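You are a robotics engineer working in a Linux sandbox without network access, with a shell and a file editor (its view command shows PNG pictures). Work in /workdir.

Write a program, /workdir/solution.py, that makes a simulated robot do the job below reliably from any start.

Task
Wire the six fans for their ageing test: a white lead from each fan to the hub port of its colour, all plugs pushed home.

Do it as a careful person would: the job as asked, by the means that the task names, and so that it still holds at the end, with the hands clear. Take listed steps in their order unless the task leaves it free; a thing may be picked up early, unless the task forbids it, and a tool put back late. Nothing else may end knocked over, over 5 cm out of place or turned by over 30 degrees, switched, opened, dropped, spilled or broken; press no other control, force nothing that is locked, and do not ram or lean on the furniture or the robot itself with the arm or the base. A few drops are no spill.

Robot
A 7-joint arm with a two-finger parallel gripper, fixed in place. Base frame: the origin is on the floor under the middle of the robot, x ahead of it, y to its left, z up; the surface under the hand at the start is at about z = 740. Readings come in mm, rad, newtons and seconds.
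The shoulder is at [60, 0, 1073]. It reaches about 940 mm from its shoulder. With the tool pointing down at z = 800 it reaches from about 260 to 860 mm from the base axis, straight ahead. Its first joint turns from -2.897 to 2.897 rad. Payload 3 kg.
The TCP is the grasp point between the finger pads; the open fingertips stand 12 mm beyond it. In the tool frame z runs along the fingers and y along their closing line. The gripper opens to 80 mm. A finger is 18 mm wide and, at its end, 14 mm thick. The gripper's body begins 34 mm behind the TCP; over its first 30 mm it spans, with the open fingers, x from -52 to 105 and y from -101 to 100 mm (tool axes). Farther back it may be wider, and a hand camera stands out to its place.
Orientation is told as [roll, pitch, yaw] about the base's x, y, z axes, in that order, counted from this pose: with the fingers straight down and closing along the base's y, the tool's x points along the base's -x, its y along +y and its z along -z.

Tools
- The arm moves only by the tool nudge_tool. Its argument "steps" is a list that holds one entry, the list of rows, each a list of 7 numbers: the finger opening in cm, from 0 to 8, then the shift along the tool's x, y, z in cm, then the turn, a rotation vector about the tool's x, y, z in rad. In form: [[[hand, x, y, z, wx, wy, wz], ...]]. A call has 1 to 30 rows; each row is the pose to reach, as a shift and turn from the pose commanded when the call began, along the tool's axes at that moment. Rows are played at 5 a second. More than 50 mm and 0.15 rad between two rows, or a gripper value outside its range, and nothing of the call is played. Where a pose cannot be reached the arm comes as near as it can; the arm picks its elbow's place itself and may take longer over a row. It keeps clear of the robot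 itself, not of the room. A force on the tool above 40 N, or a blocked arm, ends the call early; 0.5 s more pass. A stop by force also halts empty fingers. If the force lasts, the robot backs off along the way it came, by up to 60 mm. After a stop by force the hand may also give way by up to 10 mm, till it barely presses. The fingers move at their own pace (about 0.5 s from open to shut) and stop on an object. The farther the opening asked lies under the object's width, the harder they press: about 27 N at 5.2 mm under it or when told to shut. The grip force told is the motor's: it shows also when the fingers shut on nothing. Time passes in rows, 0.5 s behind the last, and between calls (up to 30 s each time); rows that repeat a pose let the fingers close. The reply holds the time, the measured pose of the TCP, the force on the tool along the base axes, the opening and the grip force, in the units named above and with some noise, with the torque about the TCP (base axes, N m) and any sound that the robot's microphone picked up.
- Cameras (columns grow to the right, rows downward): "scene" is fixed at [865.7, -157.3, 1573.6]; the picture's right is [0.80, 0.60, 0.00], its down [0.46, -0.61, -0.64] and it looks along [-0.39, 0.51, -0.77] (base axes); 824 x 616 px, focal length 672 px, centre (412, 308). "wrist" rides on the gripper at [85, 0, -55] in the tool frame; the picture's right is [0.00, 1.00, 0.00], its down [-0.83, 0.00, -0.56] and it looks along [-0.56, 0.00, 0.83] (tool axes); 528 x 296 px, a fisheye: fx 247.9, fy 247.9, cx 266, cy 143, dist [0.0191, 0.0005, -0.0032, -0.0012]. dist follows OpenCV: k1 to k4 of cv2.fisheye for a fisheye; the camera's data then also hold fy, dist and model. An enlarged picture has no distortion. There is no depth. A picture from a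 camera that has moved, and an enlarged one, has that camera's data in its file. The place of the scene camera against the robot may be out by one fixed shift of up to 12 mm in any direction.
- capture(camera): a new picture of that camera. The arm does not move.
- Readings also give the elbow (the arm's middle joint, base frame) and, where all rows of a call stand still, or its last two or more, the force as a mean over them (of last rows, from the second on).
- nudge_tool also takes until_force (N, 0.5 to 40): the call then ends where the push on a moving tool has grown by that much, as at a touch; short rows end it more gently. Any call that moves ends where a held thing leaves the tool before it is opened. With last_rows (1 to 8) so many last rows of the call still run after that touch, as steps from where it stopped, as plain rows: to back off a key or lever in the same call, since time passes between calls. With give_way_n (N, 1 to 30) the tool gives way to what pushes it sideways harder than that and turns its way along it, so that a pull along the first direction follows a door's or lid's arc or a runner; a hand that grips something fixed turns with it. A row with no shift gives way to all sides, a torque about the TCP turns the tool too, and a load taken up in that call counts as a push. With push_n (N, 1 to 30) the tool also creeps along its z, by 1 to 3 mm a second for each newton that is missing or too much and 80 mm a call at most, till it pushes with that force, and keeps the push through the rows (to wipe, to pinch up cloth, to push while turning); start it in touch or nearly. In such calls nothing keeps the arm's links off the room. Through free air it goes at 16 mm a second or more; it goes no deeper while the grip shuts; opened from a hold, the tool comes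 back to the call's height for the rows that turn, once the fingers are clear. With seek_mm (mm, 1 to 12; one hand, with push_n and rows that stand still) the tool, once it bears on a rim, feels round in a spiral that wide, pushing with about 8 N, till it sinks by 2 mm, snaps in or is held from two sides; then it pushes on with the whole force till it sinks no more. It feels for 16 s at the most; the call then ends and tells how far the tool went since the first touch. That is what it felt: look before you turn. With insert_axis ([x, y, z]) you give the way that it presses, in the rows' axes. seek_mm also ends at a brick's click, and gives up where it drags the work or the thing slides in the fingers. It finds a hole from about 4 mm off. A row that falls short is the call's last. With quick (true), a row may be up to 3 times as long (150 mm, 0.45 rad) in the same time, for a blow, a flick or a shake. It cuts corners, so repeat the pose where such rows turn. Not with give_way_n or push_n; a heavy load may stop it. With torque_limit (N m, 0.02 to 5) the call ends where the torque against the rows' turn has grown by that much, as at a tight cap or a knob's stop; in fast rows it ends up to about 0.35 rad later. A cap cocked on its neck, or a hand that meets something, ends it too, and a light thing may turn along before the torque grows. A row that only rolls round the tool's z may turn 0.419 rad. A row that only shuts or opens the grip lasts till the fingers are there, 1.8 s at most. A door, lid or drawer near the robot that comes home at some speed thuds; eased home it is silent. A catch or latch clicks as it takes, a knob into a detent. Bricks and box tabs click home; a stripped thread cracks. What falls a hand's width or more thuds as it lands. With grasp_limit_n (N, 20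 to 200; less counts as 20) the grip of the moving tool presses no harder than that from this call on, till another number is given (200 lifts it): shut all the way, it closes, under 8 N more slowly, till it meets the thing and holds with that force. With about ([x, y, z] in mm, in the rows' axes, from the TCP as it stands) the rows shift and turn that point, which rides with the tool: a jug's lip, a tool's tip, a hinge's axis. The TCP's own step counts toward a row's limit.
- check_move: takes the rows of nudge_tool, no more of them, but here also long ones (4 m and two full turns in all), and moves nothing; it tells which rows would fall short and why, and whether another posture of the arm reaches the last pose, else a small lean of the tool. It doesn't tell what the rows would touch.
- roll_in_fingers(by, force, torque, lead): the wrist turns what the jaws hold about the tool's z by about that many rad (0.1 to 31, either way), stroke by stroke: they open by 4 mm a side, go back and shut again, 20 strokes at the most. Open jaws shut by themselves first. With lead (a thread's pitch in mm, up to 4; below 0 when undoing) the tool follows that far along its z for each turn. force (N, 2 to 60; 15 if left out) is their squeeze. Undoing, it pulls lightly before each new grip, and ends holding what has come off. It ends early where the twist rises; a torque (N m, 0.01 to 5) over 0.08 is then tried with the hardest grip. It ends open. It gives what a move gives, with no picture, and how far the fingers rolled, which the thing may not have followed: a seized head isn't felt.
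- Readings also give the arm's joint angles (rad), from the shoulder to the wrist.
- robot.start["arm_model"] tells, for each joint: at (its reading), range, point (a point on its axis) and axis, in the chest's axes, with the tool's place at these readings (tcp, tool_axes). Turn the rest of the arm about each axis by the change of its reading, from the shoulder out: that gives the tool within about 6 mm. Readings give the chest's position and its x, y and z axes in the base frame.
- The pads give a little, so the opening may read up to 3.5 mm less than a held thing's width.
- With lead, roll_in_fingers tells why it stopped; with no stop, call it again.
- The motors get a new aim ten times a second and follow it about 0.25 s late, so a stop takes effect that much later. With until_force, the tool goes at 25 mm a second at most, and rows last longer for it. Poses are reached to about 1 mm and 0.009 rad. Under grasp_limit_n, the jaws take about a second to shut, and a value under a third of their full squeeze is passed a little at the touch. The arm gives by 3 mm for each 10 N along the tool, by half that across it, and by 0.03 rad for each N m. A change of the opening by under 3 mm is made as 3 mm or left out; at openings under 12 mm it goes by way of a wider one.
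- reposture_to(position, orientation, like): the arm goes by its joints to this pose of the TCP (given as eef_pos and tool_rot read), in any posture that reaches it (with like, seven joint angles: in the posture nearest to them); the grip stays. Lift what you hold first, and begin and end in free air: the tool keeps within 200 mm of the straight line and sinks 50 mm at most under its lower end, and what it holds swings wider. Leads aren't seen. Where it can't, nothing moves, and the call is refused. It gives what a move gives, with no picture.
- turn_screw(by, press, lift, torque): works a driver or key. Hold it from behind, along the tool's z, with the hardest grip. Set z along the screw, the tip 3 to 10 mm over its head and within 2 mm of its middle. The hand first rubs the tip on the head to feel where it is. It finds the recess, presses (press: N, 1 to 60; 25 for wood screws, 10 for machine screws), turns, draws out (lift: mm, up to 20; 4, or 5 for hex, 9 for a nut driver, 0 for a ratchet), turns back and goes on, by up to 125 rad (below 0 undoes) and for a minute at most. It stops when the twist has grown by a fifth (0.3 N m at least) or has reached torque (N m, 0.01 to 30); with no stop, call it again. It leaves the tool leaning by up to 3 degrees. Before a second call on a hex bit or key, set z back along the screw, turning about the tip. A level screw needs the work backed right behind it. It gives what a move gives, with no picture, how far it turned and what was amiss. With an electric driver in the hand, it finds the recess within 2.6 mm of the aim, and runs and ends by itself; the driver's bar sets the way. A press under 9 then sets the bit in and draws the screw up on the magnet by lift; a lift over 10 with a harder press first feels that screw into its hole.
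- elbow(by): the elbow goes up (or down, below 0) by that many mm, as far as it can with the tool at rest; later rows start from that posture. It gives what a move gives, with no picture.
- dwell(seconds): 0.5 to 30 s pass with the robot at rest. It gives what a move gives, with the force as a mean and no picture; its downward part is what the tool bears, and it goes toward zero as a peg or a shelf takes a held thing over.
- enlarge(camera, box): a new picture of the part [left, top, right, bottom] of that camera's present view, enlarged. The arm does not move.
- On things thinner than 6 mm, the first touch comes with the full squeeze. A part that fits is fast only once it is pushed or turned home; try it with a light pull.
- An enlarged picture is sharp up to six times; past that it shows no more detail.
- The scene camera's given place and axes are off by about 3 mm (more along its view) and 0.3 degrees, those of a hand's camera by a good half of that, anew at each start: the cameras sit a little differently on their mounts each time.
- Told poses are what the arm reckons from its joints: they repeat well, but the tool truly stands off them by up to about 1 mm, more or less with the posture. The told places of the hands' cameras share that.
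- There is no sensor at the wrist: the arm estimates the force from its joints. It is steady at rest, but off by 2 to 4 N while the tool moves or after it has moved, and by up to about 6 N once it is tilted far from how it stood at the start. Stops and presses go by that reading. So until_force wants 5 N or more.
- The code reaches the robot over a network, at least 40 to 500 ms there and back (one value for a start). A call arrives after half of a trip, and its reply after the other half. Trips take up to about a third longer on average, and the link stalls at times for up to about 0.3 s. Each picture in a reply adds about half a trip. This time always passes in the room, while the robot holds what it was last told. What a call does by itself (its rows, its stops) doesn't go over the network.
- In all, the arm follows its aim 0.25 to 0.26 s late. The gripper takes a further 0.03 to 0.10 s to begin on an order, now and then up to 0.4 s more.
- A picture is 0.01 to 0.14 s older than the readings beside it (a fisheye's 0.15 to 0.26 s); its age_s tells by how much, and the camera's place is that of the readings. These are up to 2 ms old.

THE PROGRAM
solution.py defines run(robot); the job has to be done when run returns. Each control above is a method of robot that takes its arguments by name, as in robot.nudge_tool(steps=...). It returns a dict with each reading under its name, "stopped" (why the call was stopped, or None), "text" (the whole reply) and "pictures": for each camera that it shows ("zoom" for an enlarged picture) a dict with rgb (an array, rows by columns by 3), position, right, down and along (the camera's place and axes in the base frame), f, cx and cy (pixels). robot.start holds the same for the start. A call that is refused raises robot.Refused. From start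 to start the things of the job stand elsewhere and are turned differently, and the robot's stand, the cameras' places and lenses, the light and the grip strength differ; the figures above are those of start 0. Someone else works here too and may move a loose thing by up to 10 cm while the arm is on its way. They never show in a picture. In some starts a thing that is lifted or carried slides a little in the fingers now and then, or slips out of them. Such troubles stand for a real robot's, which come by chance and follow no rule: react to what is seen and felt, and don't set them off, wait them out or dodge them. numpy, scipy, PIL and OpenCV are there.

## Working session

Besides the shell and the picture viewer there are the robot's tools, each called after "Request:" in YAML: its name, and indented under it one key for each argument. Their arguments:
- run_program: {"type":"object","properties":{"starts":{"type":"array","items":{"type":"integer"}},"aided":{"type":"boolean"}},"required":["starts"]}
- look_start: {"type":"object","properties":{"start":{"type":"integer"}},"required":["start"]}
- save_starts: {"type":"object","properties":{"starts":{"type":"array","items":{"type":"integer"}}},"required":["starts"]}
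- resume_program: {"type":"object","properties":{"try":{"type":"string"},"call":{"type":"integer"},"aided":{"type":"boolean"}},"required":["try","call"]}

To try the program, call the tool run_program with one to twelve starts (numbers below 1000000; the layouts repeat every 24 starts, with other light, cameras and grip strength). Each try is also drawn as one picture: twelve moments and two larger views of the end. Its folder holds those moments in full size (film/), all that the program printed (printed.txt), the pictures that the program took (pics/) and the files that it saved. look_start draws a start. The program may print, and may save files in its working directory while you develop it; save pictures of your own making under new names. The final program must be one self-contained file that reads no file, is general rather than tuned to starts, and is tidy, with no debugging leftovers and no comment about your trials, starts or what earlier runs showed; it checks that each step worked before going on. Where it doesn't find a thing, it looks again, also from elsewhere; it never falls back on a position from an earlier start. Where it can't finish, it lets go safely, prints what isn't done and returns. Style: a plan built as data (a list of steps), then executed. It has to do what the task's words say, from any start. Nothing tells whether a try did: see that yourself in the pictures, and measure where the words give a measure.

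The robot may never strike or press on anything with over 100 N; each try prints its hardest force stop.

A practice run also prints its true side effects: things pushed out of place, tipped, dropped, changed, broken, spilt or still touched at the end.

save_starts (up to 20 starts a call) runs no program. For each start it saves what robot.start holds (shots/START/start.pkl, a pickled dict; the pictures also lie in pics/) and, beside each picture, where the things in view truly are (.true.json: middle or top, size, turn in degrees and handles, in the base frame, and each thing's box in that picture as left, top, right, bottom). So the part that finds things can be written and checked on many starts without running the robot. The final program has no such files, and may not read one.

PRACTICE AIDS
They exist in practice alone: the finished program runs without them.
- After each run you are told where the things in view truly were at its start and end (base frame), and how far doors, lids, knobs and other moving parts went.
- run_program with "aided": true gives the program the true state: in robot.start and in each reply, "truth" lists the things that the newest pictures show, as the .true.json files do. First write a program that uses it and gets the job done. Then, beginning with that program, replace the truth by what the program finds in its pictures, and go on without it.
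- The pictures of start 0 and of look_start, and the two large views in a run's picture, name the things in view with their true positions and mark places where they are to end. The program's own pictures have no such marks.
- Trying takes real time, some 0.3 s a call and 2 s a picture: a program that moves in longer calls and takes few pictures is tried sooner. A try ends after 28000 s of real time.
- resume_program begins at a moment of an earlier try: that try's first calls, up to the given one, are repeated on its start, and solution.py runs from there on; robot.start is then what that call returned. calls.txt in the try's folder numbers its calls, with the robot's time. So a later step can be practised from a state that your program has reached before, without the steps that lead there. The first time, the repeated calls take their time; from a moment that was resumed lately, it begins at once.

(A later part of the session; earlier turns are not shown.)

Request:
run_program:
  starts: [4,5,0,3,6,7,9,23]
  aided: true

```text
start 4: the program ran to its end; ended at 545 s after 427 calls; force stops 2, the hardest at 40 N; side effects: none; picture: runs/010_start4/film.png
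truly, at the start (base frame, mm): test lead middle [170.0, 378.0, 742.0]; flat plug middle [246.0, 499.0, 744.0], turned -49.0 degrees; round plug middle [301.0, 436.0, 745.0], turned -49.0 degrees; test lead middle [320.0, 410.0, 743.0]; flat plug middle [356.0, 548.0, 744.0], turned -32.0 degrees; round plug middle [428.0, 503.0, 745.0], turned -32.0 degrees; test lead middle [304.0, 313.0, 743.0]; flat plug middle [414.0, 404.0, 745.0], turned -66.0 degrees; round plug middle [447.0, 325.0, 745.0], turned -69.0 degrees; test lead middle [435.0, 265.0, 742.0]; flat plug middle [487.0, 398.0, 744.0], turned -38.0 degrees; round plug middle [553.0, 345.0, 745.0], turned -39.0 degrees; test lead middle [402.0, 133.0, 743.0]; flat plug middle [500.0, 233.0, 745.0], turned -60.0 degrees; round plug middle [545.0, 161.0, 745.0], turned -64.0 degrees; test lead middle [589.0, -38.0, 742.0]
truly, at the end (base frame, mm): test lead middle [379.0, 370.0, 757.0]; flat plug middle [574.0, 365.0, 782.0], turned -45.0 degrees; round plug middle [316.0, 475.0, 746.0], turned -18.0 degrees; test lead middle [337.0, 421.0, 743.0]; flat plug middle [365.0, 567.0, 744.0], turned -39.0 degrees; round plug middle [392.0, 527.0, 746.0], turned -20.0 degrees; test lead middle [238.0, 310.0, 742.0]; flat plug middle [392.0, 407.0, 745.0], turned -60.0 degrees; round plug middle [318.0, 297.0, 746.0], turned -43.0 degrees; test lead middle [527.0, 230.0, 758.0]; flat plug middle [549.0, 390.0, 782.0], turned -45.0 degrees; round plug middle [682.0, 258.0, 782.0], turned -45.0 degrees; test lead middle [595.0, 161.0, 757.0]; flat plug middle [625.0, 314.0, 782.0], turned -45.0 degrees; round plug middle [738.0, 201.0, 782.0], turned -45.0 degrees; test lead middle [612.0, 161.0, 763.0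]
Planning anew: the plug first had to be drawn clear.
Planning anew: the plug first had to be drawn clear.
Planning anew: the plug first had to be drawn clear.
Planning anew: the plug did not snap in.
Planning anew: the plug first had to be drawn clear.
Traceback (most recent call last):
  File "solution.py", line 1288, in run
    try: _run(Proxy())
         ~~~~^^^^^^^^^
  File "solution.py", line 1195, in run
    step.action(worker, step)
    ~~~~~~~~~~~^^^^^^^^^^^^^^
  File "solution.py", line 1230, in g
    if before: before(self, *a, **k)
               ~~~~~~^^^^^^^^^^^^^^^
  File "solution.py", line 1276, in before
    if time.time() - t0 > REAL_LIMIT: raise TimeoutError
                                      ^^^^^^^^^^^^^^^^^^
TimeoutError

real 1533 s, 427 calls

start 5: the program ran to its end; ended at 783 s after 768 calls; force stops 0; side effects: none; picture: runs/010_start5/film.png
truly, at the start (base frame, mm): test lead middle [381.0, 438.0, 742.0]; flat plug middle [425.0, 573.0, 744.0], turned -35.0 degrees; round plug middle [494.0, 525.0, 745.0], turned -35.0 degrees; test lead middle [439.0, 317.0, 743.0]; flat plug middle [478.0, 455.0, 745.0], turned -37.0 degrees; round plug middle [555.0, 404.0, 745.0], turned -36.0 degrees; test lead middle [433.0, 329.0, 744.0]; flat plug middle [527.0, 435.0, 744.0], turned -62.0 degrees; round plug middle [573.0, 360.0, 746.0], turned -56.0 degrees; test lead middle [558.0, 227.0, 742.0]; flat plug middle [631.0, 350.0, 744.0], turned -48.0 degrees; round plug middle [688.0, 288.0, 745.0], turned -48.0 degrees; test lead middle [597.0, 118.0, 743.0]; flat plug middle [631.0, 257.0, 745.0], turned -31.0 degrees; round plug middle [704.0, 214.0, 745.0], turned -31.0 degrees; test lead middle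 [688.0, 21.0, 742.0]
truly, at the end (base frame, mm): test lead middle [449.0, 473.0, 766.0]; flat plug middle [629.0, 451.0, 782.0], turned -45.0 degrees; test lead middle [537.0, 301.0, 752.0]; flat plug middle [680.0, 400.0, 782.0], turned -45.0 degrees; round plug middle [427.0, 403.0, 746.0], turned 11.0 degrees; test lead middle [494.0, 411.0, 757.0]; flat plug middle [604.0, 476.0, 782.0], turned -45.0 degrees; round plug middle [548.0, 533.0, 782.0], turned -45.0 degrees; test lead middle [628.0, 272.0, 759.0]; flat plug middle [655.0, 426.0, 782.0], turned -45.0 degrees; round plug middle [788.0, 293.0, 782.0], turned -45.0 degrees; test lead middle [725.0, 186.0, 761.0]; flat plug middle [731.0, 349.0, 782.0], turned -45.0 degrees; round plug middle [844.0, 236.0, 782.0], turned -45.0 degrees; test lead middle [682.0, 26.0, 742.0]; flat plug middle [715.0, 156.0, 744.0], turned -51.0 degrees
Planning anew: the plug first had to be drawn clear.
Planning anew: the plug first had to be drawn clear.
Planning anew: the plug first had to be drawn clear.
Planning anew: the plug first had to be drawn clear.
Planning anew: the fingers came down on something.
Planning anew: the plug first had to be drawn clear.
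Planning anew: the plug first had to be drawn clear.
Planning anew: the plug first had to be drawn clear.
Planning anew: the plug first had to be drawn clear.
Planning anew: the plug first had to be drawn clear.
Planning anew: a plug has come out again.
Planning anew: the plug first had to be drawn clear.
Traceback (most recent call last):
  File "solution.py", line 1288, in run
    try: _run(Proxy())
         ~~~~^^^^^^^^^
  File "solution.py", line 1195, in run
    step.action(worker, step)
    ~~~~~~~~~~~^^^^^^^^^^^^^^
  File "solution.py", line 1230, in g
    if before: before(self, *a, **k)
               ~~~~~~^^^^^^^^^^^^^^^
  File "solution.py", line 1276, in before
    if time.time() - t0 > REAL_LIMIT: raise TimeoutError
                                      ^^^^^^^^^^^^^^^^^^
TimeoutError

real 1503 s, 768 calls

start 0: the program ran to its end; ended at 588 s after 503 calls; force stops 0; side effects: none; picture: runs/010_start0/film.png
truly, at the start (base frame, mm): test lead middle [269.0, 569.0, 742.0]; flat plug middle [352.0, 685.0, 744.0], turned -53.0 degrees; round plug middle [403.0, 618.0, 745.0], turned -53.0 degrees; test lead middle [329.0, 487.0, 742.0]; flat plug middle [428.0, 590.0, 744.0], turned -61.0 degrees; round plug middle [468.0, 516.0, 745.0], turned -61.0 degrees; test lead middle [441.0, 401.0, 743.0]; flat plug middle [559.0, 505.0, 744.0], turned -56.0 degrees; round plug middle [571.0, 402.0, 746.0], turned -62.0 degrees; test lead middle [460.0, 296.0, 742.0]; flat plug middle [510.0, 419.0, 744.0], turned -60.0 degrees; round plug middle [589.0, 372.0, 745.0], turned -41.0 degrees; test lead middle [451.0, 159.0, 736.0]; flat plug middle [533.0, 275.0, 744.0], turned -51.0 degrees; round plug middle [584.0, 209.0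, 746.0], turned -53.0 degrees; test lead middle [645.0, 155.0, 742.0]
truly, at the end (base frame, mm): test lead middle [410.0, 513.0, 761.0]; flat plug middle [594.0, 487.0, 782.0], turned -45.0 degrees; round plug middle [399.0, 682.0, 782.0], turned 135.0 degrees; test lead middle [439.0, 468.0, 759.0]; flat plug middle [568.0, 512.0, 782.0], turned -45.0 degrees; round plug middle [512.0, 569.0, 782.0], turned -45.0 degrees; test lead middle [647.0, 255.0, 759.0]; flat plug middle [696.0, 385.0, 782.0], turned -45.0 degrees; round plug middle [809.0, 272.0, 782.0], turned -45.0 degrees; test lead middle [472.0, 445.0, 762.0]; flat plug middle [645.0, 436.0, 782.0], turned 135.0 degrees; round plug middle [455.0, 625.0, 782.0], turned -45.0 degrees; test lead middle [591.0, 308.0, 760.0]; flat plug middle [619.0, 461.0, 782.0], turned -45.0 degrees; round plug middle [752.0, 329.0, 782.0], turned -45.0 degrees; test lead middle [683.0, 233.0, 759.0]
Planning anew: other leads have shifted.
Planning anew: the plug first had to be drawn clear.
Planning anew: the plug is not where it was.
Planning anew: the plug did not snap in.
Planning anew: the plug first had to be drawn clear.
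12 plugs are home
real 1170 s, 503 calls

start 3: the program ran to its end; ended at 594 s after 499 calls; force stops 0; side effects: none; picture: runs/010_start3/film.png
truly, at the start (base frame, mm): test lead middle [644.0, -213.0, 743.0]; flat plug middle [782.0, -238.0, 744.0], turned -120.0 degrees; round plug middle [748.0, -315.0, 745.0], turned -117.0 degrees; test lead middle [591.0, -208.0, 743.0]; flat plug middle [674.0, -325.0, 745.0], turned -158.0 degrees; round plug middle [595.0, -350.0, 745.0], turned -162.0 degrees; test lead middle [446.0, -414.0, 742.0]; flat plug middle [584.0, -448.0, 744.0], turned -121.0 degrees; round plug middle [541.0, -520.0, 745.0], turned -121.0 degrees; test lead middle [340.0, -424.0, 743.0]; flat plug middle [482.0, -437.0, 744.0], turned -112.0 degrees; round plug middle [450.0, -515.0, 745.0], turned -112.0 degrees; test lead middle [257.0, -586.0, 742.0]; flat plug middle [376.0, -665.0, 744.0], turned -140.0 degrees; round plug middle [312.0, -718.0, 745.0], turned -140.0 degrees; test lead middle [40.0, -696.0, 742.0]
truly, at the end (base frame, mm): test lead middle [626.0, -270.0, 744.0]; flat plug middle [772.0, -236.0, 744.0], turned -89.0 degrees; round plug middle [748.0, -316.0, 746.0], turned -117.0 degrees; test lead middle [514.0, -381.0, 756.0]; flat plug middle [506.0, -574.0, 782.0], turned -135.0 degrees; round plug middle [613.0, -308.0, 746.0], turned -72.0 degrees; test lead middle [538.0, -377.0, 760.0]; flat plug middle [583.0, -498.0, 782.0], turned -135.0 degrees; round plug middle [639.0, -441.0, 782.0], turned -135.0 degrees; test lead middle [372.0, -527.0, 759.0]; flat plug middle [532.0, -549.0, 782.0], turned -135.0 degrees; round plug middle [399.0, -682.0, 782.0], turned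 -135.0 degrees; test lead middle [312.0, -584.0, 759.0]; flat plug middle [455.0, -625.0, 782.0], turned -135.0 degrees; round plug middle [343.0, -738.0, 782.0], turned -135.0 degrees; test lead middle [40.0, -696.0, 742.0]
Planning anew: the plug first had to be drawn clear.
Planning anew: the fingers have no room at the plug or along its cable.
Planning anew: the fingers have no room at the plug or along its cable.
Planning anew: the fingers have no room at the plug or along its cable.
Planning anew: the fingers have no room at the plug or along its cable.
Planning anew: the fingers have no room at the plug or along its cable.
Planning anew: the fingers have no room at the plug or along its cable.
Planning anew: the fingers have no room at the plug or along its cable.
Planning anew: the fingers have no room at the plug or along its cable.
Planning anew: the fingers have no room at the plug or along its cable.
Planning anew: the fingers have no room at the plug or along its cable.
Planning anew: the fingers have no room at the plug or along its cable.
Planning anew: the fingers have no room at the plug or along its cable.
Planning anew: the fingers have no room at the plug or along its cable.
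7 plugs are home
real 895 s, 499 calls

start 6: the program ran to its end; ended at 381 s after 418 calls; force stops 0; side effects: none; picture: runs/010_start6/film.png
truly, at the start (base frame, mm): test lead middle [173.0, 327.0, 741.0]; flat plug middle [250.0, 447.0, 744.0], turned -50.0 degrees; round plug middle [305.0, 383.0, 745.0], turned -50.0 degrees; test lead middle [217.0, 386.0, 742.0]; flat plug middle [305.0, 497.0, 744.0], turned -56.0 degrees; round plug middle [353.0, 428.0, 745.0], turned -56.0 degrees; test lead middle [380.0, 334.0, 743.0]; flat plug middle [415.0, 480.0, 744.0], turned -48.0 degrees; round plug middle [472.0, 417.0, 745.0], turned -48.0 degrees; test lead middle [387.0, 202.0, 742.0]; flat plug middle [424.0, 340.0, 744.0], turned -32.0 degrees; round plug middle [495.0, 295.0, 745.0], turned -32.0 degrees; test lead middle [405.0, 75.0, 738.0]; flat plug middle [476.0, 198.0, 744.0], turned -47.0 degrees; round plug middle [533.0, 137.0, 746.0], turned -48.0 degrees; test lead middle [682.0, 8.0, 742.0]
truly, at the end (base frame, mm): test lead middle [173.0, 327.0, 741.0]; flat plug middle [250.0, 447.0, 744.0], turned -50.0 degrees; round plug middle [305.0, 382.0, 746.0], turned -50.0 degrees; test lead middle [217.0, 386.0, 742.0]; flat plug middle [305.0, 497.0, 744.0], turned -56.0 degrees; round plug middle [353.0, 428.0, 745.0], turned -56.0 degrees; test lead middle [374.0, 432.0, 770.0]; flat plug middle [475.0, 478.0, 753.0], turned -125.0 degrees; round plug middle [441.0, 498.0, 782.0], turned -45.0 degrees; test lead middle [387.0, 202.0, 742.0]; flat plug middle [424.0, 340.0, 744.0], turned -32.0 degrees; round plug middle [495.0, 295.0, 745.0], turned -32.0 degrees; flat plug middle [476.0, 198.0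, 744.0], turned -47.0 degrees; test lead middle [682.0, 8.0, 742.0]; flat plug middle [755.0, 131.0, 744.0], turned -48.0 degrees; round plug middle [811.0, 68.0, 745.0], turned -48.0 degrees
Planning anew: a plug has come out again.
Planning anew: the fingers have no room at the plug or along its cable.
Planning anew: the fingers have no room at the plug or along its cable.
Planning anew: the fingers have no room at the plug or along its cable.
Planning anew: the fingers have no room at the plug or along its cable.
Planning anew: the fingers have no room at the plug or along its cable.
Planning anew: the fingers have no room at the plug or along its cable.
Planning anew: the fingers have no room at the plug or along its cable.
Planning anew: the fingers have no room at the plug or along its cable.
Planning anew: the fingers have no room at the plug or along its cable.
Planning anew: the fingers have no room at the plug or along its cable.
Planning anew: the fingers have no room at the plug or along its cable.
Planning anew: the fingers have no room at the plug or along its cable.
Planning anew: the fingers have no room at the plug or along its cable.
1 plugs are home
real 655 s, 418 calls

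start 7: the program ran to its end; ended at 483 s after 393 calls; force stops 0; side effects: none; picture: runs/010_start7/film.png
truly, at the start (base frame, mm): test lead middle [84.0, 447.0, 742.0]; flat plug middle [91.0, 590.0, 744.0], turned -20.0 degrees; round plug middle [170.0, 561.0, 746.0], turned -20.0 degrees; test lead middle [112.0, 514.0, 745.0]; flat plug middle [232.0, 584.0, 744.0], turned -77.0 degrees; round plug middle [251.0, 502.0, 745.0], turned -77.0 degrees; test lead middle [364.0, 187.0, 742.0]; flat plug middle [363.0, 329.0, 744.0], turned -17.0 degrees; round plug middle [444.0, 305.0, 745.0], turned -17.0 degrees; test lead middle [349.0, 296.0, 745.0]; flat plug middle [432.0, 392.0, 744.0], turned -44.0 degrees; round plug middle [493.0, 334.0, 745.0], turned -44.0 degrees; test lead middle [469.0, 122.0, 742.0]; flat plug middle [520.0, 256.0, 744.0], turned -38.0 degrees; round plug middle [586.0, 204.0, 745.0], turned -38.0 degrees; test lead middle [506.0, 1.0, 742.0]
truly, at the end (base frame, mm): test lead middle [237.0, 473.0, 766.0]; flat plug middle [417.0, 451.0, 782.0], turned -45.0 degrees; round plug middle [222.0, 646.0, 782.0], turned 135.0 degrees; test lead middle [283.0, 430.0, 774.0]; flat plug middle [468.0, 400.0, 782.0], turned -45.0 degrees; round plug middle [279.0, 590.0, 782.0], turned 140.0 degrees; test lead middle [414.0, 272.0, 759.0]; flat plug middle [443.0, 426.0, 782.0], turned -45.0 degrees; round plug middle [576.0, 293.0, 782.0], turned -45.0 degrees; test lead middle [288.0, 412.0, 760.0]; flat plug middle [392.0, 477.0, 782.0], turned -45.0 degrees; round plug middle [335.0, 533.0, 782.0], turned -45.0 degrees; test lead middle [484.0, 200.0, 757.0]; flat plug middle [519.0, 349.0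, 782.0], turned -45.0 degrees; round plug middle [632.0, 236.0, 782.0], turned -45.0 degrees; test lead middle [507.0, 196.0, 762.0]
12 plugs are home
real 773 s, 393 calls

start 9: the program ran to its end; ended at 687 s after 615 calls; force stops 1, the hardest at 52 N; side effects: none; picture: runs/010_start9/film.png
truly, at the start (base frame, mm): test lead middle [137.0, 658.0, 742.0]; flat plug middle [235.0, 762.0, 744.0], turned -61.0 degrees; round plug middle [276.0, 689.0, 745.0], turned -61.0 degrees; test lead middle [299.0, 583.0, 743.0]; flat plug middle [347.0, 720.0, 744.0], turned -35.0 degrees; round plug middle [411.0, 667.0, 745.0], turned -38.0 degrees; test lead middle [298.0, 465.0, 743.0]; flat plug middle [405.0, 563.0, 744.0], turned -64.0 degrees; round plug middle [441.0, 472.0, 745.0], turned -69.0 degrees; test lead middle [415.0, 357.0, 742.0]; flat plug middle [507.0, 466.0, 744.0], turned -57.0 degrees; round plug middle [553.0, 396.0, 745.0], turned -57.0 degrees; test lead middle [628.0, 257.0, 742.0]; flat plug middle [622.0, 400.0, 744.0], turned -15.0 degrees; round plug middle [704.0, 378.0, 745.0], turned -15.0 degrees; test lead middle [829.0, 120.0, 742.0]
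truly, at the end (base frame, mm): test lead middle [137.0, 658.0, 742.0]; flat plug middle [235.0, 762.0, 744.0], turned -61.0 degrees; round plug middle [276.0, 689.0, 745.0], turned -61.0 degrees; test lead middle [381.0, 478.0, 750.0]; flat plug middle [497.0, 583.0, 782.0], turned -45.0 degrees; round plug middle [389.0, 558.0, 746.0], turned 13.0 degrees; test lead middle [410.0, 536.0, 764.0]; flat plug middle [574.0, 507.0, 782.0], turned -45.0 degrees; round plug middle [385.0, 696.0, 782.0], turned -45.0 degrees; test lead middle [523.0, 377.0, 757.0]; flat plug middle [548.0, 532.0, 782.0], turned -45.0 degrees; round plug middle [682.0, 399.0, 782.0], turned -45.0 degrees; test lead middle [594.0, 302.0, 758.0]; flat plug middle [625.0, 454.0, 782.0], turned -38.0 degrees; round plug middle [738.0, 342.0, 783.0], turned -44.0 degrees; test lead middle [617.0, 303.0, 763.0]
Planning anew: the plug did not snap in.
Planning anew: the plug first had to be drawn clear.
Planning anew: the plug first had to be drawn clear.
Planning anew: the arm fell short of its goal (stopped in row 1: the force on the tool passed its limit at 52 N (the readings are from after the stop); the commanded pose is now the measured one).
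Planning anew: the plug first had to be drawn clear.
Planning anew: the plug first had to be drawn clear.
Planning anew: the plug first had to be drawn clear.
Planning anew: the fingers came down on something.
Traceback (most recent call last):
  File "solution.py", line 1288, in run
    try: _run(Proxy())
         ~~~~^^^^^^^^^
  File "solution.py", line 1195, in run
    step.action(worker, step)
    ~~~~~~~~~~~^^^^^^^^^^^^^^
  File "solution.py", line 1230, in g
    if before: before(self, *a, **k)
               ~~~~~~^^^^^^^^^^^^^^^
  File "solution.py", line 1276, in before
    if time.time() - t0 > REAL_LIMIT: raise TimeoutError
                                      ^^^^^^^^^^^^^^^^^^
TimeoutError

real 1508 s, 615 calls

start 23: the program ran to its end; ended at 673 s after 630 calls; force stops 0; side effects: none; picture: runs/010_start23/film.png
truly, at the start (base frame, mm): test lead middle [80.0, 628.0, 742.0]; flat plug middle [193.0, 714.0, 744.0], turned -70.0 degrees; round plug middle [222.0, 635.0, 745.0], turned -70.0 degrees; test lead middle [258.0, 542.0, 742.0]; flat plug middle [285.0, 682.0, 744.0], turned -28.0 degrees; round plug middle [359.0, 642.0, 745.0], turned -28.0 degrees; test lead middle [317.0, 419.0, 742.0]; flat plug middle [433.0, 501.0, 744.0], turned -72.0 degrees; round plug middle [459.0, 421.0, 746.0], turned -72.0 degrees; test lead middle [442.0, 463.0, 744.0]; flat plug middle [451.0, 615.0, 744.0], turned -50.0 degrees; round plug middle [506.0, 551.0, 745.0], turned -50.0 degrees; test lead middle [538.0, 335.0, 745.0]; flat plug middle [621.0, 461.0, 744.0], turned -65.0 degrees; round plug middle [656.0, 385.0, 745.0], turned -65.0 degrees; test lead middle [548.0, 224.0, 742.0]
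truly, at the end (base frame, mm): test lead middle [319.0, 620.0, 772.0]; flat plug middle [488.0, 593.0, 782.0], turned -45.0 degrees; round plug middle [293.0, 788.0, 782.0], turned -46.0 degrees; test lead middle [380.0, 573.0, 760.0]; flat plug middle [539.0, 542.0, 782.0], turned -45.0 degrees; round plug middle [349.0, 731.0, 782.0], turned -45.0 degrees; test lead middle [485.0, 416.0, 757.0]; flat plug middle [513.0, 567.0, 782.0], turned -45.0 degrees; round plug middle [646.0, 434.0, 782.0], turned -45.0 degrees; test lead middle [390.0, 535.0, 758.0]; flat plug middle [462.0, 618.0, 782.0], turned -45.0 degrees; round plug middle [406.0, 674.0, 781.0], turned -42.0 degrees; test lead middle [578.0, 332.0, 760.0]; flat plug middle [590.0, 491.0, 782.0], turned -45.0 degrees; round plug middle [703.0, 378.0, 782.0], turned -45.0 degrees; test lead middle [581.0, 334.0, 762.0]
Planning anew: the plug first had to be drawn clear.
Planning anew: the plug is not where it was.
Planning anew: the fingers have no room at the plug or along its cable.
Planning anew: the plug is not where it was.
Planning anew: the plug is not where it was.
Planning anew: the fingers have no room at the plug or along its cable.
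Planning anew: the plug is not where it was.
Planning anew: the plug is not where it was.
Planning anew: the plug first had to be drawn clear.
Planning anew: the plug first had to be drawn clear.
Planning anew: the plug did not snap in.
12 plugs are home
real 1224 s, 630 calls
```

```bash
cd /workdir && wc -l src/*.py && cat src/a_head.py src/b_arm.py
```

```text
  167 src/a_head.py
  121 src/b_arm.py
  129 src/c_rig.py
  176 src/d_plugs.py
   86 src/e_trace.py
  138 src/f_bench.py
  110 src/g_grip.py
  173 src/h_steps.py
  101 src/i_plan.py
   90 src/z_debug.py
 1291 total
"""Wire six fans to the hub ports of their colours.

Lengths are in mm. The rig's frame has its origin on the table under the middle of the hub's
front, x into the sockets, y along the row and z up. A plug's frame has its origin in the middle
of its white body and x toward its metal tip.
"""
import functools
import itertools
from collections import namedtuple

import cv2
import numpy as np
from scipy import ndimage
from scipy.optimize import linear_sum_assignment
from scipy.spatial.distance import cdist
from scipy.spatial.transform import Rotation

FLAT, ROUND = "flat", "round"
OTHER_END = {FLAT: ROUND, ROUND: FLAT}

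# The parts.
HUB_HEIGHT, HUB_HALF_WIDTH, PORT_PITCH, SOCKET_HEIGHT = 70.0, 113.0, 36.0, 42.0
RIG_HALF_WIDTH, TABLE_DEPTH = 372.0, 340.0
BODY_HALF, TIP_LENGTH, BOOT_LENGTH = 13.0, 9.0, 10.0
PLUG_WIDTH = {FLAT: 16.0, ROUND: 11.0}
PLUG_HEIGHT = {FLAT: 9.0, ROUND: 11.0}
CABLE_RADIUS, CABLE_LENGTH = 1.75, 454.0

# The robot.
NOMINAL_TABLE = 740.0
SHOULDER = np.array([60.0, 0.0, 1073.0])
WRIST_IN_TOOL = np.array([0.0, 0.0, -207.0])
WRIST_OFFSET, ARM_REACH = 88.0, 706.0
WRIST_MIDDLE, WRIST_RANGE = 0.785, 2.65
CAMERA_IN_TOOL, CAMERA_LEAN = np.array([85.0, 0.0, -55.0]), 0.598
FINGER_TIP, FINGER_HALF, FINGER_THICK = 12.0, 9.0, 14.5
TOOL_DOWN = np.diag([-1.0, 1.0, -1.0])
UP = np.array([0.0, 0.0, 1.0])

# The work.
SURVEY_HALF_WIDTH, UNTRACED, SURE = 600.0, 60.0, 10.0
CARRY_HEIGHT, TRAVEL_HEIGHT, CABLE_OPENING, STAND_OFF = 62.0, 105.0, 14.0, 12.0
MOST_PLANS = 14


class Trouble(Exception):
    """A step did not have the result that it should have."""


# ---------------------------------------------------------------- geometry

def turn(yaw=0.0, pitch=0.0, roll=0.0):
    return Rotation.from_euler("xyz", [roll, pitch, yaw]).as_matrix()


def wrap(angle):
    return (angle + np.pi) % (2 * np.pi) - np.pi


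def heading(angle):
    return np.stack([np.cos(angle), np.sin(angle)], -1)


def direction(vector):
    return np.arctan2(vector[1], vector[0])


def norm(vectors):
    return np.linalg.norm(vectors, axis=-1)


def lattice(*ticks):
    return np.array(list(itertools.product(*ticks)), float)


class Pose:
    """A place p with the axes in the columns of R."""

    def __init__(self, p=(0, 0, 0), R=np.eye(3)):
        self.p, self.R = np.array(p, float), np.array(R, float)

    def __call__(self, points):
        return np.asarray(points, float) @ self.R.T + self.p

    def __matmul__(self, other):
        return Pose(self(other.p), self.R @ other.R)

    @property
    def inverse(self):
        return Pose(-self.p @ self.R, self.R.T)

    @property
    def yaw(self):
        return direction(self.R[:, 0])

    def shifted(self, shift):
        return Pose(self.p + shift, self.R)

    def nudged(self, twist):
        """Shifted along and turned about its own axes."""
        return self @ Pose(twist[:3], Rotation.from_rotvec(twist[3:]).as_matrix())


def stretch(tool):
    """How far the wrist is from the shoulder with the tool at this pose."""
    to_flange = tool(WRIST_IN_TOOL) - SHOULDER
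    along = to_flange @ tool.R[:, 2]
    return np.hypot(along, np.sqrt(to_flange @ to_flange - along ** 2) - WRIST_OFFSET)


def bearing(point):
    return direction(point - SHOULDER)


def wrist_turn(tool):
    """How far the last joint is from the middle of its range with the tool at this pose."""
    return wrap(tool.yaw + np.pi - bearing(tool.p) - WRIST_MIDDLE)


def within_reach(tool):
    return stretch(tool) < ARM_REACH and abs(wrist_turn(tool)) < WRIST_RANGE


def halfway(start, end):
    """The pose between two poses of the tool, on the way that keeps the last joint in its range."""
    swing = wrist_turn(end) - wrist_turn(start) + bearing(end.p) - bearing(start.p)
    rest = Rotation.from_matrix((turn(swing) @ start.R).T @ end.R).as_rotvec()
    return Pose((start.p + end.p) / 2, turn(swing / 2) @ start.R @ Rotation.from_rotvec(rest / 2).as_matrix())


def sample(image, xy):
    """The image's values at these [column, row] places, interpolated."""
    places = np.asarray(xy, np.float32).reshape(-1, 2)
    grid = np.resize(places, (len(places) // 64 + 1, 64, 2))
    values = cv2.remap(image, grid, None, cv2.INTER_LINEAR, borderMode=cv2.BORDER_REPLICATE)
    return values.ravel()[:len(places)].reshape(xy.shape[:-1])


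class View:
    """A picture without distortion and the camera that took it."""

    def __init__(self, picture, offset=np.zeros(3)):
        self.rgb = np.ascontiguousarray(picture["rgb"])
        axes = np.column_stack([picture["right"], picture["down"], picture["along"]])
        self.eye = Pose(picture["position"] + offset, axes)
        self.f, self.centre = picture["f"], np.array([picture["cx"], picture["cy"]])

    def project(self, points):
        local = self.eye.inverse(points)
        return local[..., :2] / local[..., 2:] * self.f + self.centre

    def flatten(self, plane, scale, size):
        """The picture laid on the plane's x (columns) and y (rows), and where it covers it."""
        lens = np.array([[self.f, 0, self.centre[0]], [0, self.f, self.centre[1]], [0, 0, 1]])
        local = self.eye.inverse @ plane
        warp = lens @ np.column_stack([local.R[:, :2] * scale, local.p])
        flags = cv2.INTER_LINEAR | cv2.WARP_INVERSE_MAP
        inner = np.pad(np.full(np.subtract(self.rgb.shape[:2], 4), 255, np.uint8), 2)
        depth = np.add.outer(warp[2, 1] * np.arange(size[1]), warp[2, 0] * np.arange(size[0]))
        covered = (cv2.warpPerspective(inner, warp, size, flags=flags) == 255) & (depth > -warp[2, 2])
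        return cv2.warpPerspective(self.rgb, warp, size, flags=flags) * covered[..., None], covered

    def slide(self, point, plane_point, normal):
        """Where the line of sight through the point meets the plane."""
        sight = point - self.eye.p
        return self.eye.p + sight * ((plane_point - self.eye.p) @ normal) / (sight @ normal)


# ---------------------------------------------------------------- the arm and its camera

class Arm:
    """Moves the tool between poses of the base frame and takes the wrist's pictures."""

    def __init__(self, robot):
        self.robot = robot
        self.lens = robot.start["pictures"]["wrist"]
        self.camera_error, self.table = np.zeros(3), NOMINAL_TABLE
        self.sounds = []
        self.opening = min(80.0, robot.start["gripper_width"])
        self.read(robot.start)
        self.aim, self.settled = self.pose, True

    def read(self, reply):
        self.reply = reply
        self.pose = Pose(reply["eef_pos"], turn(*reply["tool_rot"][::-1]) @ TOOL_DOWN)
        self.width = reply["gripper_width"]
        self.sounds += [line for line in reply["text"].splitlines() if line.startswith("heard")]

    def heard(self, sound):
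        """Whether this sound has been heard since it was last asked for."""
        before, self.sounds = self.sounds, [line.replace(sound, "") for line in self.sounds]
        return before != self.sounds

    def play(self, poses, **options):
        """One call with a row for each pose; tells whether it ran to its end."""
        rows = []
        for pose in poses:
            step = self.aim.inverse @ pose
            rows.append([float(value) for value in
                         (self.opening / 10, *step.p / 10, *Rotation.from_matrix(step.R).as_rotvec())])
        self.read(self.robot.nudge_tool(steps=[rows], **options))
        self.settled = all(pose is self.aim for pose in poses) and not options
        miss = poses[-1].inverse @ self.pose
        if self.reply["stopped"] or "push_n" in options or norm(miss.p) > 10:
            self.aim = self.pose
        else:
            self.aim = poses[-1].nudged(0.15 * np.r_[miss.p, Rotation.from_matrix(miss.R).as_rotvec()])
        return not self.reply["stopped"]

    def move(self, *goals, speed=200.0, **options):
        """Go through the goals on straight lines; tells whether nothing stopped it."""
        poses, last = [], self.aim
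        for goal in goals:
            step = last.inverse @ goal
            twist = np.r_[step.p, Rotation.from_matrix(step.R).as_rotvec()]
            count = int(max(norm(twist[:3]) / (speed / 5), norm(twist[3:]) / 0.13) + 0.999)
            poses += [last.nudged(twist * (k + 1) / count) for k in range(count)]
            last = goal
        return all(self.play(poses[k:k + 30], **options) for k in range(0, len(poses), 30))

    def reach(self, *goals, **options):
        """As move, but the last goal has to be reached."""
        if not self.move(*goals, **options) or norm(self.pose.p - goals[-1].p) > 6:
            raise Trouble(f"the arm fell short of its goal ({self.reply['stopped']})")

    def travel(self, goal):
        """Go to the goal above everything on the table, turning the wrist the way it has room."""
        high = [pose.shifted(max(self.table + TRAVEL_HEIGHT - pose.p[2], 0) * UP) for pose in (self.aim, goal)]
        self.reach(high[0], halfway(*high), high[1], goal)

    def grip(self, opening):
        self.opening = opening
        self.play([self.aim] * 2)

    def look(self, points):
        """An enlarged wrist picture that just holds these points."""
        if not self.settled:
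            self.play([self.aim])
        lens = self.lens
        matrix = np.array([[lens["f"], 0, lens["cx"]], [0, lens["fy"], lens["cy"]], [0, 0, 1]])
        dist = np.array(lens["dist"], float)
        eye = self.pose @ Pose(CAMERA_IN_TOOL, turn(pitch=-CAMERA_LEAN) @ turn(np.pi / 2))
        local = eye.inverse(points)
        wanted = local[:, :2] / local[:, 2:]
        middle, half = (wanted.min(0) + wanted.max(0)) / 2, np.ptp(wanted, axis=0).max() / 2
        aim, reach = middle, 20.0
        for _ in range(8):
            pixel = cv2.fisheye.distortPoints(aim.reshape(1, 1, 2), matrix, dist)[0, 0]
            size = np.array(lens["rgb"].shape[1::-1])
            pixel = np.clip(pixel, 8, size - 8)
            corners = np.clip(pixel + lattice((-reach, reach), (-8, 8)), 0, size)
            shown = cv2.fisheye.undistortPoints(corners[None], matrix, dist)[0]
            aim = aim + 0.7 * (middle - (shown.min(0) + shown.max(0)) / 2)
            reach = max(8.0, reach * (2 * half / np.ptp(shown, axis=0).max()) ** 0.7)
        box = [int(round(value)) for value in (*corners[0], *corners[-1])]
        picture = self.robot.enlarge(camera="wrist", box=box)["pictures"]["zoom"]
        return View(picture, self.pose.R @ self.camera_error)

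    def calibrate(self):
        """Find how the camera sits on its mount, from the seams between pads and fingers."""
        view = self.look(self.pose(lattice((-10, 10), (-56, 56), (-8, 14))))
        seam = self.width / 2 + 9.8
        points = np.vstack([lattice((8.8,), (-seam, seam), np.linspace(-4, 8, 10)),
                            lattice(np.linspace(-7, 7, 10), (0.7 - seam, seam - 0.7), (-6,))])
        outward = np.sign(points) * [0, 0.25, 0]
        light = np.sqrt(view.rgb.mean(2, dtype=np.float32))
        error = np.zeros(3)
        for step, blur in ((0.8, 2.0), (0.15, 0.8)):
            image = cv2.GaussianBlur(light, (0, 0), blur)
            errors = error + step * lattice(*[range(-8, 9)] * 3)
            white, black = (sample(image, view.project(self.pose(points + side - errors[:, None])))
                            for side in (outward, -outward))
            error = errors[(white - black).sum(1).argmax()]
        self.camera_error = self.camera_error + error


def camera_pose(place, yaw, lean):
    """The tool's pose that has the camera at this place, leaning that far from straight down.

    A place that is too far off is drawn in toward the robot.
    """
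    axes = turn(yaw, CAMERA_LEAN - lean) @ TOOL_DOWN
    tool = Pose(place - axes @ CAMERA_IN_TOOL, axes)
    while stretch(tool) > ARM_REACH - 10:
        inward = (SHOULDER - tool.p) * [1, 1, 0]
        tool = tool.shifted(5 * inward / norm(inward))
    return tool
```

```bash
cd /workdir && cat src/f_bench.py src/g_grip.py
```

```text
# ---------------------------------------------------------------- keeping track of the leads

class Lead:
    """Two plugs, the cable's course as seen from each of them, and how sure it is that they belong together."""

    def __init__(self, plugs, courses, certainty):
        self.plugs, self.courses, self.certainty = plugs, courses, certainty
        flat, round_ = (plugs[kind].pose(lattice((8, -3, -14), (0,), (0,))) for kind in (FLAT, ROUND))
        traced = np.array_equal(courses[FLAT], courses[ROUND][::-1])
        self.path = np.vstack([flat, courses[FLAT], courses[ROUND][:0 if traced else None][::-1], round_[::-1]])
        self.loose = not any(plug.socket for plug in plugs.values())


def displacement(plug, other):
    ends = [[TIP_END, 0, 0], [BOOT_END, 0, 0]]
    return norm(plug.pose(ends) - other.pose(ends)).mean()


class Bench:
    """Where the plugs are and which two belong to one lead, from all the looks so far."""

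    def __init__(self, arm, rig):
        self.arm, self.rig = arm, rig
        self.plugs = {FLAT: [], ROUND: []}
        self.doubt = np.zeros((len(rig.circuits),) * 2)
        self.leads, self.home, self.top = [], set(), None
        self.viewpoints = itertools.cycle([(-220, 0, 500), (-240, 70, 490), (-230, -70, 490)])

    @property
    def seated(self):
        return {plug.socket: plug for plugs in self.plugs.values() for plug in plugs if plug.socket}

    def replace(self, old, new):
        """Note the new state of a plug, which may have been hidden so far."""
        plugs = self.plugs[old.kind]
        index = next((index for index, plug in enumerate(plugs) if plug is old), len(plugs))
        plugs[index:index + 1] = [new]
        return new

    def loose_plugs(self, top):
        seated = [top.project(plug.pose([-5, 0, 0])) for plug in self.seated.values()]

        def on_open_table(place):
            x, y, _ = self.rig.pose.inverse(place)
            return (x > -TABLE_DEPTH and abs(y) < SURVEY_HALF_WIDTH - 40
                    and all(norm(top.project(place) - pixel) * top.scale > 15 for pixel in seated))

        return find_plugs(top, on_open_table)

    def survey(self):
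        """Look over the whole table, find the plugs and follow their cables."""
        rig = self.rig.pose
        self.arm.travel(camera_pose(rig(next(self.viewpoints)), rig.yaw, 0.3))
        views = [self.arm.look(rig(lattice((x - 120, x + 120), (y - 150, y + 150), (0,))))
                 for x in (-310, -75) for y in (-435, -145, 145, 435)]
        self.top = TopView(views, rig, (-440, -SURVEY_HALF_WIDTH), (90, SURVEY_HALF_WIDTH), 0.5)
        seen = list(self.seated.values()) + self.loose_plugs(self.top)
        count = len(self.rig.circuits)
        plugs = {kind: [plug for plug in seen if plug.kind == kind][:count] for kind in (FLAT, ROUND)}
        doubt, paths = np.full((count, count), UNTRACED), {}
        for row, plug in enumerate(plugs[FLAT]):
            for column, (cost, path) in follow_cable(self.top, plug, plugs[ROUND]).items():
                if column is not None and cost < UNTRACED:
                    doubt[row, column], paths[row, column] = cost, path
        self.plugs, self.doubt = plugs, doubt + 0.7 * self.earlier_doubt(plugs)
        self.leads = list(self.paired(paths))

    def earlier_doubt(self, plugs):
        """What spoke against each pair of these plugs before, if they have moved as little as can be."""
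        flats, rounds = moved = np.full((2, *self.doubt.shape), 20.0)
        for costs, kind in zip(moved, (FLAT, ROUND)):
            for (row, plug), (column, old) in itertools.product(enumerate(plugs[kind]), enumerate(self.plugs[kind])):
                costs[row, column] = min(displacement(plug, old) / 4, costs[row, column])
        return np.minimum((flats[:, None, :, None] + self.doubt + rounds[:, None]).min((2, 3)), UNTRACED)

    def paired(self, paths):
        """The leads; a plug that is hidden is put where its cable is last seen."""
        best = self.doubt[linear_sum_assignment(self.doubt)].sum()
        for pair in zip(*linear_sum_assignment(self.doubt)):
            plugs = {kind: self.plugs[kind][index] for kind, index in zip((FLAT, ROUND), pair)
                     if index < len(self.plugs[kind])}
            if pair in paths:
                courses = {FLAT: paths[pair], ROUND: paths[pair][::-1]}
            else:
                courses = {kind: follow_cable(self.top, plug, [])[None][1] for kind, plug in plugs.items()}
            if len(plugs) == 1:
                (kind, path), = courses.items()
                if len(path) > 20:
                    end = Pose(path[-1], turn(direction(path[-1] - path[-4]))) @ Pose([-BOOT_END, 0, 0])
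                    plugs[OTHER_END[kind]], courses[OTHER_END[kind]] = Plug(OTHER_END[kind], end, 0.0), path[::-1]
            if len(plugs) == 2:
                without = self.doubt.copy()
                without[pair] = np.inf
                yield Lead(plugs, courses, without[linear_sum_assignment(without)].sum() - best)

    def check_seat(self, socket):
        """See from where the hand is whether the socket's plug is home, only stuck in, or gone."""
        plug, seat = self.seated[socket], socket.pose @ Pose([-BODY_HALF, 0, 0])
        view = self.arm.look(seat(lattice((-32, 18), (-20, 20), (-6, 6))))
        seen = refind_plug(view, socket.kind, seat, lattice(range(-9, 4), range(-2, 3), *[(0,)] * 4),
                           (3, 1, 0.3, 0.02, 0.03, 0.03))
        if seen.match > 0.6 and seat.inverse(seen.pose.p)[0] > -2.0:
            self.home.add(socket)
        else:
            self.home.discard(socket)
            self.replace(plug, seen._replace(socket=socket if seen.match > 0.6 else None))
        return socket in self.home

    def inspect(self):
        """Look at every plug that has been put in; tells whether all are still home."""
        rig, sound = self.rig.pose, True
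        for socket in sorted(self.seated, key=lambda socket: rig.inverse(socket.pose.p)[1]):
            self.arm.travel(camera_pose(socket.pose([-85, 0, 125]), rig.yaw, CAMERA_LEAN))
            sound &= self.check_seat(socket)
        return sound

    def look_down_on(self, place):
        rig = self.rig.pose
        self.arm.travel(camera_pose(place + rig.R @ [-15, 0, 180], rig.yaw, CAMERA_LEAN - 0.05))
        view = self.arm.look(place + lattice((-55, 55), (-55, 55), (0,)) @ rig.R.T)
        middle = rig.inverse(place)[:2]
        return TopView([view], rig, middle - 55, middle + 55, 0.25)

    def obstacles(self):
        """Blocks that stand for the rig and the plugs in it: low and high corners in the rig's frame."""
        blocks = [(0, 90, 0, HUB_HALF_WIDTH, HUB_HEIGHT), (14, 200, 0, RIG_HALF_WIDTH, 5),
                  (60, 200, 0, RIG_HALF_WIDTH, 75)]
        for circuit in self.rig.circuits:
            y = self.rig.pose.inverse(circuit[ROUND].pose.p)[1]
            blocks += [(0, 100, y, 20, 56), (20, 100, y, 32, 66)]
        for socket in self.seated:
            y = self.rig.pose.inverse(socket.pose.p)[1]
            blocks += [(-2 * BODY_HALF, 0, y, 8, SOCKET_HEIGHT + 5),
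                       (BOOT_END - BODY_HALF, 0, y, 4, SOCKET_HEIGHT + 2)]
        return (np.array([(front, y - half, 0) for front, _, y, half, _ in blocks]),
                np.array([(back, y + half, height) for _, back, y, half, height in blocks]))


# ---------------------------------------------------------------- choosing a grip

Grip = namedtuple("Grip", "tool opening held")

HAND = np.vstack([lattice((-19, 0, 19), np.arange(-100, 101, 10), (-34,)),
                  lattice((-23, 23), np.arange(-100, 101, 20), (-60,)),
                  lattice((-52, -41, -30), (-16, 0, 16), (-44,)),
                  lattice((75, 92, 110), (-15, 0, 15), (-49,))])


def clearance(bench, tool, opening):
    """The gap between the gripper and the nearest part of the rig."""
    finger = np.vstack([lattice((-FINGER_HALF, FINGER_HALF), (0, FINGER_THICK), (FINGER_TIP, -6)),
                        lattice((-10.5, 10.5), (0, 13, 27), (-23,))]) + [0, opening / 2, 0]
    points = (bench.rig.pose.inverse @ tool)(np.vstack([HAND, finger, finger * [1, -1, 1]]))[:, None]
    low, high = bench.obstacles()
    return norm(points - np.clip(points, low, high)).min()


def clutter_round(top, parts):
    """Where the top view shows white things other than these convex parts."""
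    own = np.zeros(top.white.shape, np.uint8)
    for part in parts:
        cv2.fillConvexPoly(own, cv2.convexHull(top.project(part).round().astype(np.int32)), 1)
    beside = cv2.distanceTransform(1 - own, cv2.DIST_L2, 3) * top.scale > 1.5
    return ((top.white > 0.5) & beside).astype(np.float32)


def fingers_free(top, clutter, spot, opening):
    """Whether the open fingers can come down and shut at this pose with nothing else in their way."""
    reach = opening / 2 + FINGER_THICK + 1
    zone = np.mgrid[-10:10.1, -reach:reach, 0:1].reshape(3, -1).T
    return sample(clutter, top.project(spot(zone))).sum() < 5


def tool_over(spot, tilt, floor):
    """The tool that leans back by tilt, with its axis through the spot and its fingertips down to floor."""
    axes = turn(spot.yaw, -tilt) @ TOOL_DOWN
    height = floor + FINGER_TIP * np.cos(tilt) + FINGER_HALF * abs(np.sin(tilt))
    return Pose(spot.p + axes[:, 2] * (height - spot.p[2]) / axes[2, 2], axes)


def seat_for(socket, held):
    """The pose that a plug held like this has when it is home, rolled if the arm needs it; or None."""
    for roll in (0, 0.08, -0.08, 0.16, -0.16, 0.24, -0.24, 0.3, -0.3) if socket.kind == ROUND else (0,):
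        seat = socket.pose @ Pose([-BODY_HALF, 0, 0], turn(roll=roll))
        if stretch(seat @ held.inverse) < ARM_REACH - 6:
            return seat
    return None


def plug_grips(bench, top, plug):
    """The grips on a lying plug that have room, best first."""
    parts = BODY[plug.kind], TIP[plug.kind], BOOT, CABLE_STUB
    clutter = clutter_round(top, [plug.pose(part) for part in parts])
    options = lattice((0.1, 0.2, 0.3, 0.38), (0, 0.17, -0.17, 0.34, -0.34), (0, 3, -3, -6), (6, 3), (0, 3, -3))
    costs = abs(options - [0, 0, 0, 6, 0]) @ [10, 14, 0.4, 0.3, 0.5]
    for tilt, skew, along, play, aside in options[np.argsort(costs)]:
        opening = PLUG_WIDTH[plug.kind] + 2 * (play + FINGER_HALF * abs(skew))
        spot = Pose(plug.pose([along - 3, 0, 0]), turn(plug.pose.yaw + skew)) @ Pose([0, aside, 0])
        if play - abs(aside) >= 3 and fingers_free(top, clutter, spot, opening):
            tool = tool_over(spot, tilt, bench.rig.pose.p[2] + 0.5)
            if within_reach(tool) and clearance(bench, tool, opening) > 3:
                yield Grip(tool, opening, tool.inverse @ spot @ Pose([3 - along, 0, 0]))


def cable_grips(bench, top, course, indices):
    """Grips with room on a cable at these points of its course, each with the point's index."""
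    tube = lattice(*[(-CABLE_RADIUS, CABLE_RADIUS)] * 2, (0,))
    for index in indices:
        nearby = course[max(index - 6, 0):index + 7]
        own = [np.vstack([start + tube, end + tube]) for start, end in zip(nearby, nearby[1:])]
        spot = Pose(course[index], turn(direction(course[index - 2] - course[index + 2])))
        if (bench.rig.pose.inverse(spot.p)[0] > 10 - TABLE_DEPTH
                and fingers_free(top, clutter_round(top, own), spot, CABLE_OPENING + 2)):
            for facing, tilt in itertools.product((0, np.pi), (0.0, 0.15, 0.3)):
                tool = tool_over(spot @ Pose(R=turn(facing)), tilt, bench.rig.pose.p[2] - 0.7)
                if within_reach(tool) and clearance(bench, tool, CABLE_OPENING) > 4:
                    yield index, Grip(tool, CABLE_OPENING, tool.inverse @ spot)
                    break


def awkwardness(bench, lead, kind, pose):
    """How badly a lead's plug would lie at this pose for being taken up again."""
    tool = tool_over(pose, 0.2, bench.rig.pose.p[2])
    x, y, _ = bench.rig.pose.inverse(pose.p)
    if not (50 - TABLE_DEPTH < x < -70 and abs(y) < 470 and within_reach(tool) and clearance(bench, tool, 30) > 8):
        return np.inf
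    strands = np.vstack([other.path for other in bench.leads if other is not lead]
                        + [lead.courses[kind][60:], lead.plugs[OTHER_END[kind]].pose.p])
    room = norm((strands - pose.p)[:, :2]).min()
    return (12 * max(1 - room / 50, 0) + max(-x - 200, 0) / 40 + max(x + 130, 0) / 40
            + abs(wrap(pose.yaw - bench.rig.pose.yaw)) ** 2)


def tows(bench, lead, kind):
    """Ways to draw a plug clear by its cable: cost, the index of the grip, where that and the plug end up."""
    course, plug = lead.courses[kind], lead.plugs[kind]
    for index, grip in cable_grips(bench, bench.top, course, range(4, min(len(course) - 3, 80), 3)):
        spot, behind = grip.tool @ grip.held, norm(course[index] - plug.pose.p)
        for swerve, length in lattice(np.linspace(-1.5, 1.5, 9), range(25, 200, 25)):
            end = spot(turn(swerve) @ [-length, 0, 0])
            end = Pose(end, turn(direction((plug.pose.p + spot.p) / 2 - end)))
            towed = end @ Pose([behind, 0, 0])
            cost = awkwardness(bench, lead, kind, towed) + length / 80 + index / 25 + 0.5 * swerve ** 2
            tool = end @ grip.held.inverse
            if cost < np.inf and within_reach(tool) and clearance(bench, tool, CABLE_OPENING) > 8:
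                yield cost, index, end, towed
```

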